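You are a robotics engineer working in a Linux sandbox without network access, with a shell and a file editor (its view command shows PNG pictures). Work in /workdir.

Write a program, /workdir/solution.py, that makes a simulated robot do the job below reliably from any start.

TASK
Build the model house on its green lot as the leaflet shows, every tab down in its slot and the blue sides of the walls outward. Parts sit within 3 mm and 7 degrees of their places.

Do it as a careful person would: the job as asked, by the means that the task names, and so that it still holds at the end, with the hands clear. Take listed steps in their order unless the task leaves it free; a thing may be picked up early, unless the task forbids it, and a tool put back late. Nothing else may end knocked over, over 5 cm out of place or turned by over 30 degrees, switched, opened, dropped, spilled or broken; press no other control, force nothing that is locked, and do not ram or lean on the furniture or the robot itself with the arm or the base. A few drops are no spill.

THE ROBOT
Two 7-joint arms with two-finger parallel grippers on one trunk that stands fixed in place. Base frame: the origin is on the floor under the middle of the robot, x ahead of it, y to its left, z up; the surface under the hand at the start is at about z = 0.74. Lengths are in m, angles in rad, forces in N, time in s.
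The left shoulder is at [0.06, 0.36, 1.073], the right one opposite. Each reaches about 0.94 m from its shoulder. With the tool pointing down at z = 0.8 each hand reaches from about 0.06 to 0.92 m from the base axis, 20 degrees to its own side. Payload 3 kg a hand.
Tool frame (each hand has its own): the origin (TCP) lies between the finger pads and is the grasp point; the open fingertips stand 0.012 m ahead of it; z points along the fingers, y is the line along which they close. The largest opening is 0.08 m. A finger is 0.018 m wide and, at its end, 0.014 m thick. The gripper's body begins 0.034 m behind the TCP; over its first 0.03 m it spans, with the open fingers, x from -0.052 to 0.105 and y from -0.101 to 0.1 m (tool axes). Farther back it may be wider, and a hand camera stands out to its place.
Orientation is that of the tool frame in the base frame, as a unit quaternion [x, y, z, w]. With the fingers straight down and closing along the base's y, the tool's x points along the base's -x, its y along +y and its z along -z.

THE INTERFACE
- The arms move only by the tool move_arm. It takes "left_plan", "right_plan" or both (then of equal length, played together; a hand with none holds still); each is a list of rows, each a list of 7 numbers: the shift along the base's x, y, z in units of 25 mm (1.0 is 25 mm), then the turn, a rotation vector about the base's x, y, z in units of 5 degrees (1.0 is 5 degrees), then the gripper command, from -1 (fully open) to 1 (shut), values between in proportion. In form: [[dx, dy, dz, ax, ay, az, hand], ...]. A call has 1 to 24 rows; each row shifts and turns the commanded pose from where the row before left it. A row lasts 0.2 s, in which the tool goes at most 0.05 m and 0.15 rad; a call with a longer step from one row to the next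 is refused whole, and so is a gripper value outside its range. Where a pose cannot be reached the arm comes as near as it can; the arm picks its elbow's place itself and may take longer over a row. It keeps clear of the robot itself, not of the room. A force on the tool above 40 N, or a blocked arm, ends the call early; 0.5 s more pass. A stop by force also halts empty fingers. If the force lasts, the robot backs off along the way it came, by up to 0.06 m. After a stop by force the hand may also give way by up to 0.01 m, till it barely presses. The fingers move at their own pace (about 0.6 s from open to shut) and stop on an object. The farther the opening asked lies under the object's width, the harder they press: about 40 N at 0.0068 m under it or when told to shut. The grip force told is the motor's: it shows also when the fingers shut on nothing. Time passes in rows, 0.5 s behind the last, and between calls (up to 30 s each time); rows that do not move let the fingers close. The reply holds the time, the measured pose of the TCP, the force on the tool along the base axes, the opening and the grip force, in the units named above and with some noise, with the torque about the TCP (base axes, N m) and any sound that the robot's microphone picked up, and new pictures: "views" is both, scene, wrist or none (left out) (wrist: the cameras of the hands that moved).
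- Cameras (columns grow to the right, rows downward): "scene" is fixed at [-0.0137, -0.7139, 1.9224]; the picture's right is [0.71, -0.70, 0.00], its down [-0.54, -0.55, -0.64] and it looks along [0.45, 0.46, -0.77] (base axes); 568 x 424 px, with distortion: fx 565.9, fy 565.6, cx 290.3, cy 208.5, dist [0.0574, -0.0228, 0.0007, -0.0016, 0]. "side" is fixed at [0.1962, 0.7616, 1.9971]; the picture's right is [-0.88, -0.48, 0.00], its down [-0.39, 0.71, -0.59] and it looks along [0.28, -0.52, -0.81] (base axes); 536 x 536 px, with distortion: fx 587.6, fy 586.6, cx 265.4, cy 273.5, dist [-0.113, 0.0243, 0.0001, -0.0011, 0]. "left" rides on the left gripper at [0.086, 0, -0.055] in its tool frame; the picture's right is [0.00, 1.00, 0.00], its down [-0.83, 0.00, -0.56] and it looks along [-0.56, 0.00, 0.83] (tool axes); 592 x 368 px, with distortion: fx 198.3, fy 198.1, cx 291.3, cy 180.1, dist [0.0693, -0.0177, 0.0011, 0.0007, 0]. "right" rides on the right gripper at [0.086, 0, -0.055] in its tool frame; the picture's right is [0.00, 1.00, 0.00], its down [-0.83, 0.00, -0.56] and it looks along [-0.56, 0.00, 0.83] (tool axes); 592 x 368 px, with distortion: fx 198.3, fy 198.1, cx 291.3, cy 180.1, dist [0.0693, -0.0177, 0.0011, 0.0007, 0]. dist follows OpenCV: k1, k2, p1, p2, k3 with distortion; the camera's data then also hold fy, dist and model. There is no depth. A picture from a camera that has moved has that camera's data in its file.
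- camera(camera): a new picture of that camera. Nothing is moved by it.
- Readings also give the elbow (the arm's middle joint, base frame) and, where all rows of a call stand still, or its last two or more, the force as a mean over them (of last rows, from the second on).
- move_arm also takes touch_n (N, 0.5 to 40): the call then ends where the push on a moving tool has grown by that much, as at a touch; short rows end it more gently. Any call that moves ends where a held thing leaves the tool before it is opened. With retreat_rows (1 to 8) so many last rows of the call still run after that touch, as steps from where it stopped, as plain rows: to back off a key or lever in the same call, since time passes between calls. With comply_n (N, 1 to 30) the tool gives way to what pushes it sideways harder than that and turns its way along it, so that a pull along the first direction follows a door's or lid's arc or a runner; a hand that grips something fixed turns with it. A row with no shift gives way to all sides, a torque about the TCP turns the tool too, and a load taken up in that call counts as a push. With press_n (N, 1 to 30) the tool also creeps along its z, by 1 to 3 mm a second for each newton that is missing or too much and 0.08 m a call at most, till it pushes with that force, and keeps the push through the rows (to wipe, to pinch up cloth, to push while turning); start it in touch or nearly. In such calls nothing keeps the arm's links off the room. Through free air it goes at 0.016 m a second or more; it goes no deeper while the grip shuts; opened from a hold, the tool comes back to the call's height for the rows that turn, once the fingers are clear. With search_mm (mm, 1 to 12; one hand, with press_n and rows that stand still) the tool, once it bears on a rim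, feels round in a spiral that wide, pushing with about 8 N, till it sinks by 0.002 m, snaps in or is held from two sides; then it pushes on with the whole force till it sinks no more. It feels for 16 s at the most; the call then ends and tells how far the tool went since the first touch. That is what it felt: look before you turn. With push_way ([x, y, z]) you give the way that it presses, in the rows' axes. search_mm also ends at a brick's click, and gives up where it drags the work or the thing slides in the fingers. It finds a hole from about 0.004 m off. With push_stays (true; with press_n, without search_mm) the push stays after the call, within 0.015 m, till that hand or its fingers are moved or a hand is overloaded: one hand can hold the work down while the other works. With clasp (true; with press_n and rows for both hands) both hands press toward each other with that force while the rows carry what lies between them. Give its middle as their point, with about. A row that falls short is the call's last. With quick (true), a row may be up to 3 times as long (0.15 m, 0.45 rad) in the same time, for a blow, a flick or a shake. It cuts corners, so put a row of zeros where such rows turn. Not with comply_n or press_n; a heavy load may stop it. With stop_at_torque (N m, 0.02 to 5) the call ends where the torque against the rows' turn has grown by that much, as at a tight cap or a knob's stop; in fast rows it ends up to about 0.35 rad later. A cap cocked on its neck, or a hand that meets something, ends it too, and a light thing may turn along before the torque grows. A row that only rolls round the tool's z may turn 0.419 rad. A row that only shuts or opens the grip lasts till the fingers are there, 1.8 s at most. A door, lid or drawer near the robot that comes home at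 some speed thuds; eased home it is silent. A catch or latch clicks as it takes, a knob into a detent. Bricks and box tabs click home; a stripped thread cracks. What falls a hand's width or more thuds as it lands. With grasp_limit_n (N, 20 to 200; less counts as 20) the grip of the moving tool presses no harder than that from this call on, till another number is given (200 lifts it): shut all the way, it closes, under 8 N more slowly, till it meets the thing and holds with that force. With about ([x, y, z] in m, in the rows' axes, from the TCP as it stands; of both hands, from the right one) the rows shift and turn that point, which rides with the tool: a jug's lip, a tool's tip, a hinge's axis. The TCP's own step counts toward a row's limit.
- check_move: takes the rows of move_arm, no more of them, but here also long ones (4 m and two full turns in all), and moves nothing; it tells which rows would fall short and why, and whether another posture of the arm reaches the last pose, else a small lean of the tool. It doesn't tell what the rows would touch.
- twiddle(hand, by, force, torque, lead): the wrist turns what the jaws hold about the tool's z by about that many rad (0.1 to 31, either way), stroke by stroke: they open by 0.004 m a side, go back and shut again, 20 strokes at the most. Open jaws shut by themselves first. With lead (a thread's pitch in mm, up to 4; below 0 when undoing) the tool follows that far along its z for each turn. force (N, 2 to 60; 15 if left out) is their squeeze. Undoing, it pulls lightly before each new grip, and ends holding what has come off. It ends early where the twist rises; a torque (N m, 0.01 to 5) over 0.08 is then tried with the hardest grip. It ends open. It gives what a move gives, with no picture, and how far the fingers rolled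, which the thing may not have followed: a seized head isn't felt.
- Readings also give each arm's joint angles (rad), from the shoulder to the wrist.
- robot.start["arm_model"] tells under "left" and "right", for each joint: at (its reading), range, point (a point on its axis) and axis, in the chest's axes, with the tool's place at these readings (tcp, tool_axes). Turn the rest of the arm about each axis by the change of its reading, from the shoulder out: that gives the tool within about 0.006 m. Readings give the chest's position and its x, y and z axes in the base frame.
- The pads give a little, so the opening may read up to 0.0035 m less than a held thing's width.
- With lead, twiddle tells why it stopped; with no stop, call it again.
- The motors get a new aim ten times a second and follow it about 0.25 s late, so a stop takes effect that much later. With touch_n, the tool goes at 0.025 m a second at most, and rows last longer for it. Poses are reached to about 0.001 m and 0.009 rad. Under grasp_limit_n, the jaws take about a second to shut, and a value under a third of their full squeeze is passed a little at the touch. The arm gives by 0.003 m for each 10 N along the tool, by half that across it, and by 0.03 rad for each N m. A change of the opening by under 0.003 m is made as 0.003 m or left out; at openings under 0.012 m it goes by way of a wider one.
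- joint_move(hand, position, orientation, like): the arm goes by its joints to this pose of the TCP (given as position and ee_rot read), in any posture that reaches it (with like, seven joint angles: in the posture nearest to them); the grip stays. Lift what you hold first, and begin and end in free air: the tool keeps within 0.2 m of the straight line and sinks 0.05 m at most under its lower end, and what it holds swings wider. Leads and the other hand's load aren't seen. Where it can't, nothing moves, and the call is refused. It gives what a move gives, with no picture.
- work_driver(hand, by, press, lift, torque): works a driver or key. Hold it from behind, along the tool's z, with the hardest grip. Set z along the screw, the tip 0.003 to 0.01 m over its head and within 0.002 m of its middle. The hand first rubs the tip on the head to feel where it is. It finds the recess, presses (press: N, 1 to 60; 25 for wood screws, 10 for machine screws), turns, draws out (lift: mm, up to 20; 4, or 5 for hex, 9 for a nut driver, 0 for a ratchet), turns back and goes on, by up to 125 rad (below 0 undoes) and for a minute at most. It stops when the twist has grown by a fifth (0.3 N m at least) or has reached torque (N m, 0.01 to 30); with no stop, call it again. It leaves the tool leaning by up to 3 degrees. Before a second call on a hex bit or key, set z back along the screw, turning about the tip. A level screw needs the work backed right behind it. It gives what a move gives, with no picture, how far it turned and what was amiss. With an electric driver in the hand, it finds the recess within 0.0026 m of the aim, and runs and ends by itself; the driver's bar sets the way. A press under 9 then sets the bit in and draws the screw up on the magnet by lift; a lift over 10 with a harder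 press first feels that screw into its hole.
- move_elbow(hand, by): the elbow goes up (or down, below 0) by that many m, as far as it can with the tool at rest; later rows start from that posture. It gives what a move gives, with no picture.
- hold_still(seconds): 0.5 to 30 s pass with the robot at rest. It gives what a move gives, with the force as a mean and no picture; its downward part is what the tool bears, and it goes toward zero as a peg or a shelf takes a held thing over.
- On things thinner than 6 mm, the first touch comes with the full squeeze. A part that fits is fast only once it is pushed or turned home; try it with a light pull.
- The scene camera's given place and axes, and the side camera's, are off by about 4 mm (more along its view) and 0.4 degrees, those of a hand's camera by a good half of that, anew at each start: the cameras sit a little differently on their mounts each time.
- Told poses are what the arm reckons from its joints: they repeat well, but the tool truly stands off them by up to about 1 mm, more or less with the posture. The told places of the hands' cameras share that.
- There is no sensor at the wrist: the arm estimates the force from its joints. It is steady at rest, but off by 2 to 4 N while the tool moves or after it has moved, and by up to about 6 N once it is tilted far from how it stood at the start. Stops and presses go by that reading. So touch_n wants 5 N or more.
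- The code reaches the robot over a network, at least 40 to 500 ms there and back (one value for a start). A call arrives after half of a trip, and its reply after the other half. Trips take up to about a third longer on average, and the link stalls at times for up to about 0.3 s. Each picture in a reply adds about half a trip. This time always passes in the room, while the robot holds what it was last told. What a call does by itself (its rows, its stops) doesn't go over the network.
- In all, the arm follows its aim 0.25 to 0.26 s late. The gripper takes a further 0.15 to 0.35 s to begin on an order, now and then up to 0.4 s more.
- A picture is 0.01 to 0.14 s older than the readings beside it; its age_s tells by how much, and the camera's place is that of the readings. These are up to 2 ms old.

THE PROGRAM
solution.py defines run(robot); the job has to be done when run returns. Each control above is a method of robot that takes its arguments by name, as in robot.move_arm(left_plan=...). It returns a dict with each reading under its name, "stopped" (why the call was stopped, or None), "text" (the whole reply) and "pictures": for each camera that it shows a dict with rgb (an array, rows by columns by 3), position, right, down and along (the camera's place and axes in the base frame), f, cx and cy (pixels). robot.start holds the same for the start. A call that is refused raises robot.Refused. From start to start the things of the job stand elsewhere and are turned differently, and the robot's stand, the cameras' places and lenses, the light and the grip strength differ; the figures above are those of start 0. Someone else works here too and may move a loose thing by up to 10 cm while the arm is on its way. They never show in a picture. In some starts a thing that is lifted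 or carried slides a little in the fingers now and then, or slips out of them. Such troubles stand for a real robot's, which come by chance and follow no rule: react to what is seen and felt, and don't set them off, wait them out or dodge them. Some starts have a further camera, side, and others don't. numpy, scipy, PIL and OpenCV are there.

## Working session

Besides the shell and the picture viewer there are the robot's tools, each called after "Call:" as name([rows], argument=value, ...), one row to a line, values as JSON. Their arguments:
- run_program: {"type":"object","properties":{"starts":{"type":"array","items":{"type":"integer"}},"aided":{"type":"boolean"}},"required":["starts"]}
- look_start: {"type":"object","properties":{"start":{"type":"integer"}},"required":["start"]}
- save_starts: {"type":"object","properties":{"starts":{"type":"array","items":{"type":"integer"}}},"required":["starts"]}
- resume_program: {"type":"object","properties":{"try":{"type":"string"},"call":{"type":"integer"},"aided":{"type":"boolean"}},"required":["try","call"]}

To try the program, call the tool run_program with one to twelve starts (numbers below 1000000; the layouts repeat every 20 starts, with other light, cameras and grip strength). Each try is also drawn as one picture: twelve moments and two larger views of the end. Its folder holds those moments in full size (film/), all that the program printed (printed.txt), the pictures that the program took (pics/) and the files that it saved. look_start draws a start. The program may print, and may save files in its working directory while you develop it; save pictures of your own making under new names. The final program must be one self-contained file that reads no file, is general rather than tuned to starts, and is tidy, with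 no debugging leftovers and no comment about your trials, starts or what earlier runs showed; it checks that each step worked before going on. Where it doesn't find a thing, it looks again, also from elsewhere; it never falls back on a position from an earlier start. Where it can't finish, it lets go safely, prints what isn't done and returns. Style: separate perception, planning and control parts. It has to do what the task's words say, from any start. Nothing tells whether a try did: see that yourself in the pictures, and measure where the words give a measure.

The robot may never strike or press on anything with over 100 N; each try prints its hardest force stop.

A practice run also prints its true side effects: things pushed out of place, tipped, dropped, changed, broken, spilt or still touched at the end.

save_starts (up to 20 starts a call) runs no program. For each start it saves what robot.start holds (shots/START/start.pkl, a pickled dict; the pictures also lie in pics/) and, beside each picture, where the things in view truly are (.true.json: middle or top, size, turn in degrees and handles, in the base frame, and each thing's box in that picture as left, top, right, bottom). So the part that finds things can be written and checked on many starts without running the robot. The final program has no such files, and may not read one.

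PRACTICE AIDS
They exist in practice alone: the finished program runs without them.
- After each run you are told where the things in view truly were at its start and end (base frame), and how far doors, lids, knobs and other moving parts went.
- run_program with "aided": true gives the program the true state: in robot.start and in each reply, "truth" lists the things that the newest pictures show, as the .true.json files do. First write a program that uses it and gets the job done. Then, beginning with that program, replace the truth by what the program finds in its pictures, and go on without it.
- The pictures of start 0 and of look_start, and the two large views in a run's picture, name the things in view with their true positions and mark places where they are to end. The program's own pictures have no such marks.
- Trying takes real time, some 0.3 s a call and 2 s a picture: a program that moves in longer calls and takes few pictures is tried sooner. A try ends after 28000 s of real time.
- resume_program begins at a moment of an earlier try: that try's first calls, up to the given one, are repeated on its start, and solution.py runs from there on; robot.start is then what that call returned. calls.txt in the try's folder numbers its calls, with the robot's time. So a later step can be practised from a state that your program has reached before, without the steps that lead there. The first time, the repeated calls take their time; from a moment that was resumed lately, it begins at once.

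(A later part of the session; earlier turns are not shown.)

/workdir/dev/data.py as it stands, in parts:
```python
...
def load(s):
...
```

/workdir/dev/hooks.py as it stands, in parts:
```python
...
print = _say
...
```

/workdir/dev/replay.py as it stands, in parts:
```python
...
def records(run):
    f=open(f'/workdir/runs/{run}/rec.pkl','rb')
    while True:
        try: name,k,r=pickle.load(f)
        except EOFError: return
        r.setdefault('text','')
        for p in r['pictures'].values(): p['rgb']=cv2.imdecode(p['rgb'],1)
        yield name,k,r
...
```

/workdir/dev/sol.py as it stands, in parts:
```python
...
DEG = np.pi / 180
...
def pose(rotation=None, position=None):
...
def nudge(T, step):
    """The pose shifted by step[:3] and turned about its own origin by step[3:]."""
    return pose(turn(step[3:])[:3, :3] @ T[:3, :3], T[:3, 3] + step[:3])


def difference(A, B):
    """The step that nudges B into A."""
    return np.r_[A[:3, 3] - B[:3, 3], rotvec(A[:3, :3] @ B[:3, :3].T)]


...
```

```bash
cd /workdir/dev; cat > t9.py <<'EOF'
from replay import *
from sol import *
np.set_printoptions(precision=2,suppress=True,linewidth=170)
def tool_of(rd,h): return pose(Rotation.from_quat(rd[h+'_ee_rot']).as_matrix(),rd[h+'_position'])
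R=[(n,k,{a:b for a,b in r.items() if a!='pictures'}) for n,k,r in records(sys.argv[1])][:60]
for dec,meas in ((9,0),(2,0),(3,0),(9,1),(2,1)):
    aim={h:tool_of(R[0][2],h) for h in('left','right')}; D=[]
    for n,(name,k,r) in enumerate(R[1:],1):
        if name!='move_arm': continue
        for h in aim:
            if h+'_plan' in k:
                for row in np.round(k[h+'_plan'],dec): aim[h]=nudge(aim[h],np.r_[np.array(row[:3])*.025,np.array(row[3:6])*5*DEG])
                d=difference(tool_of(r,h),aim[h]); D.append(np.r_[d[:3]*1e3,d[3:]/DEG])
                if meas: aim[h]=tool_of(r,h)
    print(dec,meas,np.sqrt(np.mean(np.square(D),0)))
print(R[33][2].keys())
EOF
python t9.py 010_start6; cat ../runs/010_start6/calls.txt | sed -n 30,45p; python - <<'EOF'
import pickle
f=open('/workdir/runs/010_start6/rec.pkl','rb')
for n in range(66):
    name,k,r=pickle.load(f)
    if n in (61,62): print(r.get('text','')[:1500])
EOF
```

```text
9 0 [0.77 0.64 0.94 0.17 0.17 0.14]
2 0 [0.84 1.83 4.45 0.15 0.19 0.29]
3 0 [0.75 0.66 1.05 0.17 0.17 0.15]
9 1 [0.42 0.53 0.48 0.2  0.19 0.16]
2 1 [0.64 0.75 0.75 0.2  0.19 0.2 ]
dict_keys(['stopped', 't', 'left_position', 'left_ee_rot', 'left_force', 'left_wrist_torque', 'left_gripper_width', 'left_finger_force', 'left_joint angles', 'left_elbow', 'right_position', 'right_ee_rot', 'right_force', 'right_wrist_torque', 'right_gripper_width', 'right_finger_force', 'right_joint angles', 'right_elbow', "right joints allow a turn about the tool's z of", 'chest position', 'chest axes', 'truth', 'text'])
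30 65.6 s camera
31 71.0 s move_arm
32 71.1 s camera
33 76.0 s move_arm
34 77.3 s move_arm
35 79.3 s move_arm
36 83.7 s move_arm
37 84.0 s camera
38 86.3 s move_arm
39 86.6 s camera
40 92.1 s move_arm
41 93.3 s move_arm
42 94.5 s move_arm
43 95.8 s move_arm
44 95.9 s camera
45 97.1 s move_arm
```

```bash
cd /workdir && grep -v "absent" runs/010_start3/log.txt | cut -c1-200 | sed -n '13,175p' | grep -v "place \|install\|recover\|pick_up\|locate\|take w" | cut -c1-190
```

```text
  12    12   24  search sign v8 c-0.0 e0.35 n1748 BAD at [789. -87. 767.] z[-10.  13.  99.] ERR[-0.  52.6 -0.7]
  12    12   24  hunt porch
  12    12   29   search porch v8 c2.2 e0.20 n4079 BAD at [307. 184. 768.] z[ 68. -24.  70.] ERR[-483.4  270.     1.6]
  18    59   30   search porch v2 c2.3 e0.14 n5634 BAD at [269.   1. 788.] z[-44. -28.  85.] ERR[-520.8   86.8   21.7]
  20    64   32   search porch v3 c2.4 e0.11 n4154 BAD at [284. 190. 761.] z[31. 93. 19.] ERR[-505.6  276.4   -4.8]
  24    72   33   search door wall v5 c1.2 e0.91 n1508 ok at [681. 408. 777.] z[ -1.   2. 100.] ERR[ 3.8  1.9 -2. ]
  24    72   35   search porch v5 c2.5 e0.11 n7621 BAD at [286. 172. 761.] z[ 12. -99.   3.] ERR[-503.5  258.5   -5.4]
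  24    72   35   sweep_table
  38    96   36   search cross wall v8 c1.7 e0.71 n2931 ok at [698. 341. 778.] z[ -1.   2. 100.] ERR[-1.1 -0.4 -0.1]
  38    96   36   search gable v8 c2.0 e0.84 n3598 ok at [666. 438. 792.] z[  1.  -0. 100.] ERR[-1.1 -0.4 -0.9]
  38    96   41   search porch v8 c2.2 e0.63 n2875 ok at [788. -85. 768.] z[  0.   0. 100.] ERR[-2.5  1.3  2.3]
  43   113   42   search cypress v2 c0.0 e0.00 n0 BAD at [ 604. -344.  753.] z[ 47. -88.  -0.] ERR[-1.  -1.3 -0.2]
  43   113   42   search porch v2 c2.5 e0.77 n2579 ok at [790. -85. 764.] z[ -0.   0. 100.] ERR[ 0.3  0.7 -1.5]
  43   113   42  hunt sign
  43   113   47   search sign v8 c1.8 e0.10 n645 BAD at [ 289. -228.  764.] z[35. 82. 46.] ERR[-500.1  -87.5   -3.5]
  48   133   49   search sign v2 c0.8 e0.23 n1330 BAD at [ 283. -282.  761.] z[  1. 100.   2.] ERR[-506.2 -141.5   -7.3]
  50   138   50   search chimney v3 c0.6 e0.92 n20 BAD at [ 600. -152.  837.] z[-70.  -2.  72.] ERR[-64.9   8.4  33.1]
  50   138   51   search sign v3 c1.0 e0.17 n1933 BAD at [279. -36. 754.] z[ 22. -93.  29.] ERR[-510.1  103.8  -14.1]
  54   146   53   search chimney v5 c0.5 e0.85 n379 BAD at [ 665. -160.  806.] z[  0.   1. 100.] ERR[ 0.3 -0.4  1.5]
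  54   146   55   search sign v5 c0.4 e0.13 n4646 BAD at [279. -66. 757.] z[97. -1. 25.] ERR[-510.2   73.9  -10.8]
  54   146   55   sweep_table
  67   168   56   search gable v8 c2.0 e0.85 n3618 ok at [666. 438. 792.] z[  1.   0. 100.] ERR[-1.1 -0.3 -0.8]
  67   168   62   search sign v8 c2.0 e0.63 n1205 ok at [ 786. -137.  770.] z[  0.  -0. 100.] ERR[-2.6  3.2  2. ]
  72   185   63   search gable v2 c0.1 e0.84 n237 BAD at [682. 386. 798.] z[ 1. 17. 99.] ERR[ 15.1 -52.2   5.3]
  72   185   63   search sign v2 c2.0 e0.68 n1431 ok at [ 788. -138.  767.] z[  0.   0. 100.] ERR[-0.7  1.8 -1. ]
  79   203   64  search cross wall v3 c1.9 e0.89 n1627 ok at [696. 340. 777.] z[  0.   1. 100.] ERR[-2.5 -1.5 -0.7]
  86   220   65  search window wall v3 c0.8 e0.88 n4147 ok at [687. 375. 780.] z[ -1.   2. 100.] ERR[-1.1  1.7  0.9]
  86   220   65  search porch v3 c1.6 e0.85 n418 ok at [789. -86. 767.] z[ -0.  -0. 100.] ERR[-0.7 -0.1  0.8]
  86   220   66  calibrate [ 1.   1.  -3.2] [0. 0. 0.] | [-1.7  0.2  4.4] [ 0.2  0.3 -0.1] table 739.8 ERR[-0.1 -0.3 -0.5]
  92   236   66   search hall wall v2 c2.6 e0.78 n8607 ok at [720. 276. 779.] z[ -1.   1. 100.] ERR[-0.3 -0.5  0.9]
  92   236   66  pick left tilt1 g[ 0.  0. 46.] o15
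  94   242   66   confirm True c2.9 e0.93 n2497 ok [-1.3 -0.3 -0.4] [ 0.2  0.8 -0. ] ERR[-1.3 -0.9  0.5]
  95   247   66   feel left - left [-1.1 -0.6  1.2] [ 0.1 -0.4  0.1] F[-0.6  0.1  0.1] w15.0
  97   251   66   feel left - left [-1.2 -0.3  0.5] [-0.3 -0.1  0.1] F[-0.7 -0.4 -3.3] w5.3
  97   251   66  insert left
  99   256   67    fit_with_lot part c2.5 e0.88 n4139 ok lot c2.8 e0.91 n73615 ok dlot [-0.9  0.1  0.2] [-0.1 -0.1 -0.1] seat [ 0.7 -1.2 21.6] [-0.1 -0.9  0.5] slack []
  99   256   67   fit_in_hand True in tool [-0.6  0.2  0.9] [ 0.1 -1.1 -0.1] ERR[-2.7  0.6  0.1]
 100   262   67   feel left - left [-1.5  0.1  2.2] [-0.1 -0.5  0.1] F[-0.1 -0.2  3.1] w5.3
 104   266   67  fit_with_lot part c2.7 e0.93 n2603 ok lot c2.8 e0.93 n60521 ok dlot [ 0.2 -0.   0.1] [0. 0. 0.] seat [-2.2 -0.3  1.7] [0.2 1.  0. ] slack []
 104   266   67  press hall wall
 107   279   67    STOPPED stopped in row 17 (right hand): the force on the tool changed by as much as was asked; the commanded pose now lies on the row's line, as far along as 
 107   279   67   feel right TOUCH left [-1.   2.2  4.8] [-0.1  0.2  0. ] F[-0.6  0.4  2.1] w0.0
 112   287   67   search door wall v2 c0.6 e0.92 n374 ok at [680. 409. 780.] z[  1. -13.  99.] ERR[2.7 3.2 0.9]
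 112   287   68   search hall wall v2 c2.7 e0.89 n13513 ok at [553.  15. 783.] z[  0.   0. 100.] ERR[-0.4  0.3  0.4]
 112   287   68  fit_with_lot part c2.6 e0.90 n13514 ok lot c2.7 e0.95 n82167 ok dlot [ 0.7  0.1 -0.2] [0.1 0.  0.1] seat [ 0.   0.2 -0.1] [-0.1 -0.  -0. ] slack ['[ 0.1 -0.4  0.5] [-0.1 -0.
 118   302   68   search cross wall v2 c2.1 e0.69 n4652 ok at [709. 309. 780.] z[ -1.   2. 100.] ERR[ 0.3 -0.1  1.6]
 118   302   68  pick left tilt1 g[-19.   0.  46.] o15
 120   308   68   confirm True c2.9 e0.90 n1702 ok [-1.1  0.   0.2] [ 0.8  0.3 -0. ] ERR[-0.7 -0.4  1.7]
 121   313   68   feel left - left [-2.7  0.1  0.1] [-0.1 -0.3  0.2] F[ 0.9 -0.1  0.1] w14.7
 123   316   68   feel left - left [-2.9 -0.1 -0.1] [-0.1 -0.3  0.2] F[-1.3 -1.4 -1.5] w5.3
 123   316   69  insert left
 126   324   69    fit_with_lot part c1.9 e0.84 n2555 ok lot c2.8 e0.90 n60279 ok dlot [-0.2 -0.5 -0.1] [-0. -0. -0.] seat [-3.8  2.8 60.3] [ 0.5 -0.3  0.4] slack []
 126   324   69   fit_in_hand True in tool [-3.  -0.5  2.1] [ 0.2  0.3 -0.1] ERR[-0.7  0.  -0.4]
 128   336   69    STOPPED stopped in row 21 (left hand): the force on the tool changed by as much as was asked; the commanded pose now lies on the row's line, as far along as t
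 128   336   69   feel left TOUCH left [-2.9 -0.5 27.7] [0.1 0.2 0.2] F[0.3 0.4 1.6] w5.3
 129   340   69   feel left - left [-0.2  0.6 -0. ] [-0.  -0.  -0.2] F[ 0.7 -0.6 -1.7] w5.3
 129   340   69 SAY setback: the cross wall does not go in
 129   340   69  insert left
 131   342   69    fit_with_lot part c1.9 e0.87 n2545 ok lot c2.8 e0.89 n60703 ok dlot [ 0.  -0.1  0. ] [-0.  0. -0.] seat [ 0.3 -0.2 62.1] [-0.5  0.  -0.3] slack []
 131   342   69   fit_in_hand True in tool [-0.1  0.4  0.2] [-0.1  0.1  0.1] ERR[-0.4  0.4 -0.6]
 134   358   69   feel left - left [-0.2  0.4  1.4] [-0.2 -0.3 -0.3] F[-3.1 -1.3  4.7] w5.3
 138   363   70  fit_with_lot part c2.3 e0.92 n1623 ok lot c2.7 e0.91 n68833 ok dlot [-0.   0.   0.3] [ 0.1 -0.   0. ] seat [0.9 0.1 0.7] [ 0.1 -2.5 -0.3] slack []
 143   372   70   search lot v2 c2.2 e0.70 n10915 ok at [558.  44. 751.] z[  0.   0. 100.] ERR[-0.3 -2.7 -0.3]
 143   372   70   search cross wall v2 c2.1 e0.75 n4818 ok at [699. 341. 778.] z[ -1.   2. 100.] ERR[-0.3  0.   0.5]
 143   372   70  pick left tilt15 g[-20.    0.   49.9] o15
 145   375   70   confirm True c3.0 e0.95 n1461 ok [-1.1 -0.7 -0.1] [-0.1  0.4 -0.2] ERR[-1.2 -0.7  0.3]
 146   380   70   feel left - left [ 0.3  1.9 -0.3] [ 0.4 -0.3 -0.4] F[ 0.  -1.7  0.3] w14.7
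 148   384   70   feel left - left [ 0.2  1.9 -0.5] [ 0.   0.  -0.3] F[-1.  -1.  -2.2] w5.3
 148   384   70  insert left
 151   392   71   search door wall v1 c0.0 e0.00 n0 BAD at [680. 409. 780.] z[  1. -13.  99.] ERR[2.7 3.2 0.9]
 151   392   71    fit_with_lot part c2.4 e0.97 n2116 ok lot c2.7 e0.91 n61176 ok dlot [-0.1  2.3 -0.3] [ 0.  -0.  -0.2] seat [-0.8  0.  61.7] [-0.3  0.6  0.5] slack []
 151   392   71   fit_in_hand True in tool [ 0.5 -0.2  0.2] [ 0.1 -0.5 -0.3] ERR[-0.3  0.5 -0.1]
 154   409   71   feel left - left [-0.2  0.5  2.1] [ 0.3 -0.4 -0.1] F[ 0.7 -1.4  6.3] w5.3
 158   414   71  fit_with_lot part c2.6 e0.98 n1548 ok lot c2.7 e0.91 n67381 ok dlot [0.1 0.  0.2] [0.1 0.  0. ] seat [3.  0.6 3. ] [ 0.4 -3.9 -0.2] slack []
 158   414   71 SAY setback: the cross wall is not seated
 163   425   72   search cypress v2 c2.0 e0.84 n418 ok at [ 606. -343.  752.] z[ 48. -87.   8.] ERR[ 0.7 -0.3 -1.3]
 163   425   72   search cross wall v2 c1.7 e0.77 n6862 ok at [524.  31. 783.] z[  0.   0. 100.] ERR[-0.4 -0.3  0.3]
 163   425   72  fit_with_lot part c1.7 e0.79 n6891 ok lot c2.5 e0.93 n56678 ok dlot [-0.8 -0.3 -0.2] [ 0.  -0.1  0. ] seat [0.1 0.1 0.1] [ 0.2 -0.  -0.2] slack ['[-0.6  0.  -0.2] [ 0.1 -0. 
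 167   433   73   search window wall v2 c2.6 e0.80 n7871 ok at [687. 372. 779.] z[ -1.   1. 100.] ERR[-0.7 -1.5 -0.2]
 167   433   73  pick left tilt1 g[ 0.  0. 57.] o15
 169   440   73   confirm True c3.0 e0.92 n2265 ok [-0.4  0.7  0.6] [-0.   0.7 -0.1] ERR[-0.8 -0.8  0.4]
 170   445   73   feel left - left [-0.4  2.4 -0.1] [ 0.3  0.  -0.3] F[-0.7  0.5  0.9] w15.0
 172   449   73   feel left - left [-0.1  1.7 -0.7] [ 0.3  0.1 -0.3] F[-0.7 -1.5 -2.6] w5.3
 172   449   73  insert left
 175   457   74    fit_with_lot part c2.8 e0.92 n3918 ok lot c2.5 e0.85 n41353 ok dlot [0.3 0.1 0.2] [-0.1 -0.  -0.1] seat [ -0.3 -11.6  21.8] [-0.4 -0.2  0. ] slack []
 175   457   74   fit_in_hand True in tool [-0.2 -0.2 -0.6] [ 0.5  0.1 -0.1] ERR[-0.7 -0.1 -0.2]
 176   463   74    STOPPED stopped in row 23 (left hand): the force on the tool changed by as much as was asked; the commanded pose now lies on the row's line, as far along as t
 176   463   74   feel left TOUCH left [1.  1.8 8.7] [-0.2  0.2 -0.3] F[-1.1 -0.4 -0.1] w5.3
 177   465   74   feel left - left [-0.2  0.2  0.4] [ 0.3 -0.3  0. ] F[-0.8 -1.2 -2. ] w5.3
 177   465   74 SAY setback: the window wall does not go in
 177   465   74  insert left
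 179   468   74    fit_with_lot part c2.9 e0.93 n3968 ok lot c2.5 e0.90 n41124 ok dlot [-0.2  0.2 -0.1] [ 0.  0. -0.] seat [ -1.  -13.2  21.4] [ 0.1 -0.2  0.1] slack []
 179   468   74   fit_in_hand True in tool [ 0.5 -0.3  0.4] [0.5 0.2 0.1] ERR[-0.4 -0.3  0.3]
 181   476   74   feel left - left [0.3 0.7 2.1] [ 0.1 -0.3  0.1] F[ 4.2 -3.2  5. ] w5.3
 185   480   74  fit_with_lot part c2.4 e0.94 n2385 ok lot c2.6 e0.91 n40826 ok dlot [-0.1 -0.3  0.7] [-0.2  0.2  0.1] seat [-1.9  1.7  1.2] [ 1.6  1.4 -0.2] slack []
 185   480   74  press window wall
 188   489   74    STOPPED stopped in row 18 (left hand): the force on the tool changed by as much as was asked; the commanded pose now lies on the row's line, as far along as t
 188   489   74   feel left TOUCH left [-0.4  0.4  3.6] [-0.4 -0.4 -0. ] F[-0.9 -0.3 -0.9] w0.0
 193   500   75   search strip v2 c2.3 e0.82 n2251 ok at [ 663. -284.  750.] z[  0.   1. 100.] 
 193   500   75   search cypress v2 c1.7 e0.86 n346 ok at [ 606. -344.  752.] z[ 50. -86.  10.] ERR[ 1.  -0.5 -1.2]
 193   500   75   search window wall v2 c2.4 e0.89 n2928 ok at [527. -30. 785.] z[  0.   0. 100.] ERR[-1.2 -0.4  0.4]
 193   500   75  fit_with_lot part c2.4 e0.92 n2949 ok lot c2.3 e0.91 n50574 ok dlot [-0.  -0.3  0.3] [ 0.1  0.  -0. ] seat [-0.2  0.8  0. ] [  0.   -0.6 179.8] slack ['[-0.5 -0.6  0.3] [-0.
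 193   500   75 SAY setback: the window wall is not seated
 197   508   75   search porch v2 c1.4 e0.82 n396 ok at [790. -86. 766.] z[ -0.   0. 100.] ERR[-0.   0.5  0.3]
 197   508   76   search window wall v2 c2.4 e0.89 n2957 ok at [527. -30. 786.] z[  0.   0. 100.] ERR[-1.  -0.4  0.7]
 197   508   76  pick left tilt0 g[ 0.  0. 49.] o22
 199   511   76   confirm True c2.6 e0.94 n2307 ok [-1.1  0.6  0.1] [0.2 0.5 0.2] ERR[-1.9  0.1  0.9]
 200   516   76   feel left - left [ 0.7 -0.3  0. ] [ 0.2 -0.1  0. ] F[ 0.2 -1.9 -1.5] w22.0
 202   520   76   feel left - left [ 0.9 -0.1 -0.7] [ 0.2 -0.1  0. ] F[ 0.9 -2.  -1.2] w5.3
 202   520   76  insert left
 205   529   76   search porch v1 c0.0 e0.00 n0 BAD at [790. -86. 766.] z[ -0.   0. 100.] ERR[-0.   0.5  0.3]
 205   529   76    fit_with_lot part c2.6 e0.90 n3218 ok lot c2.1 e0.84 n34712 ok dlot [ 0.5 -0.2 -0.6] [ 0.1 -0.1  0.1] seat [ -2.8 -14.   14. ] [0.2 2.3 0.4] slack []
 205   529   76   fit_in_hand True in tool [-2.4  0.4  8.9] [ 0.2 -2.2 -0.2] ERR[-1.8 -0.5  4.4]
 205   529   76 SAY setback: the window wall or the lot has shifted
 205   529   76  insert left
 207   532   77   search porch v1 c0.0 e0.00 n0 BAD at [790. -86. 766.] z[ -0.   0. 100.] ERR[-0.   0.5  0.3]
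 207   532   77    fit_with_lot part c2.7 e0.92 n3166 ok lot c2.4 e0.87 n37031 ok dlot [ 0.1  0.1 -0.1] [ 0. -0. -0.] seat [  2.3 -13.8  19.1] [-0.  -2.2 -0.1] slack []
 207   532   77   fit_in_hand True in tool [ 1.8 -0.4  3.2] [0.  2.2 0.2] ERR[-0.7 -0.5  0.3]
 209   540   77    STOPPED stopped in row 6 (left hand): the force on the tool changed by as much as was asked; the commanded pose now lies on the row's line, as far along as th
 209   540   77   feel left TOUCH left [0.  0.5 2.1] [-0.2 -0.2  0.1] F[-1.6 -1.1  2.7] w4.8
 213   544   77  fit_with_lot part c2.2 e0.92 n2072 ok lot c2.4 e0.91 n40790 ok dlot [-0.5 -0.6  1. ] [-0.2  0.  -0.1] seat [-0.8  1.7  4.4] [1.4 1.4 0.2] slack []
 213   544   77  press window wall
 216   555   77   feel left - left [ 0.4 -1.   2.7] [ 0.   0.  -0.2] F[-1.2  1.5  2.6] w0.0
```

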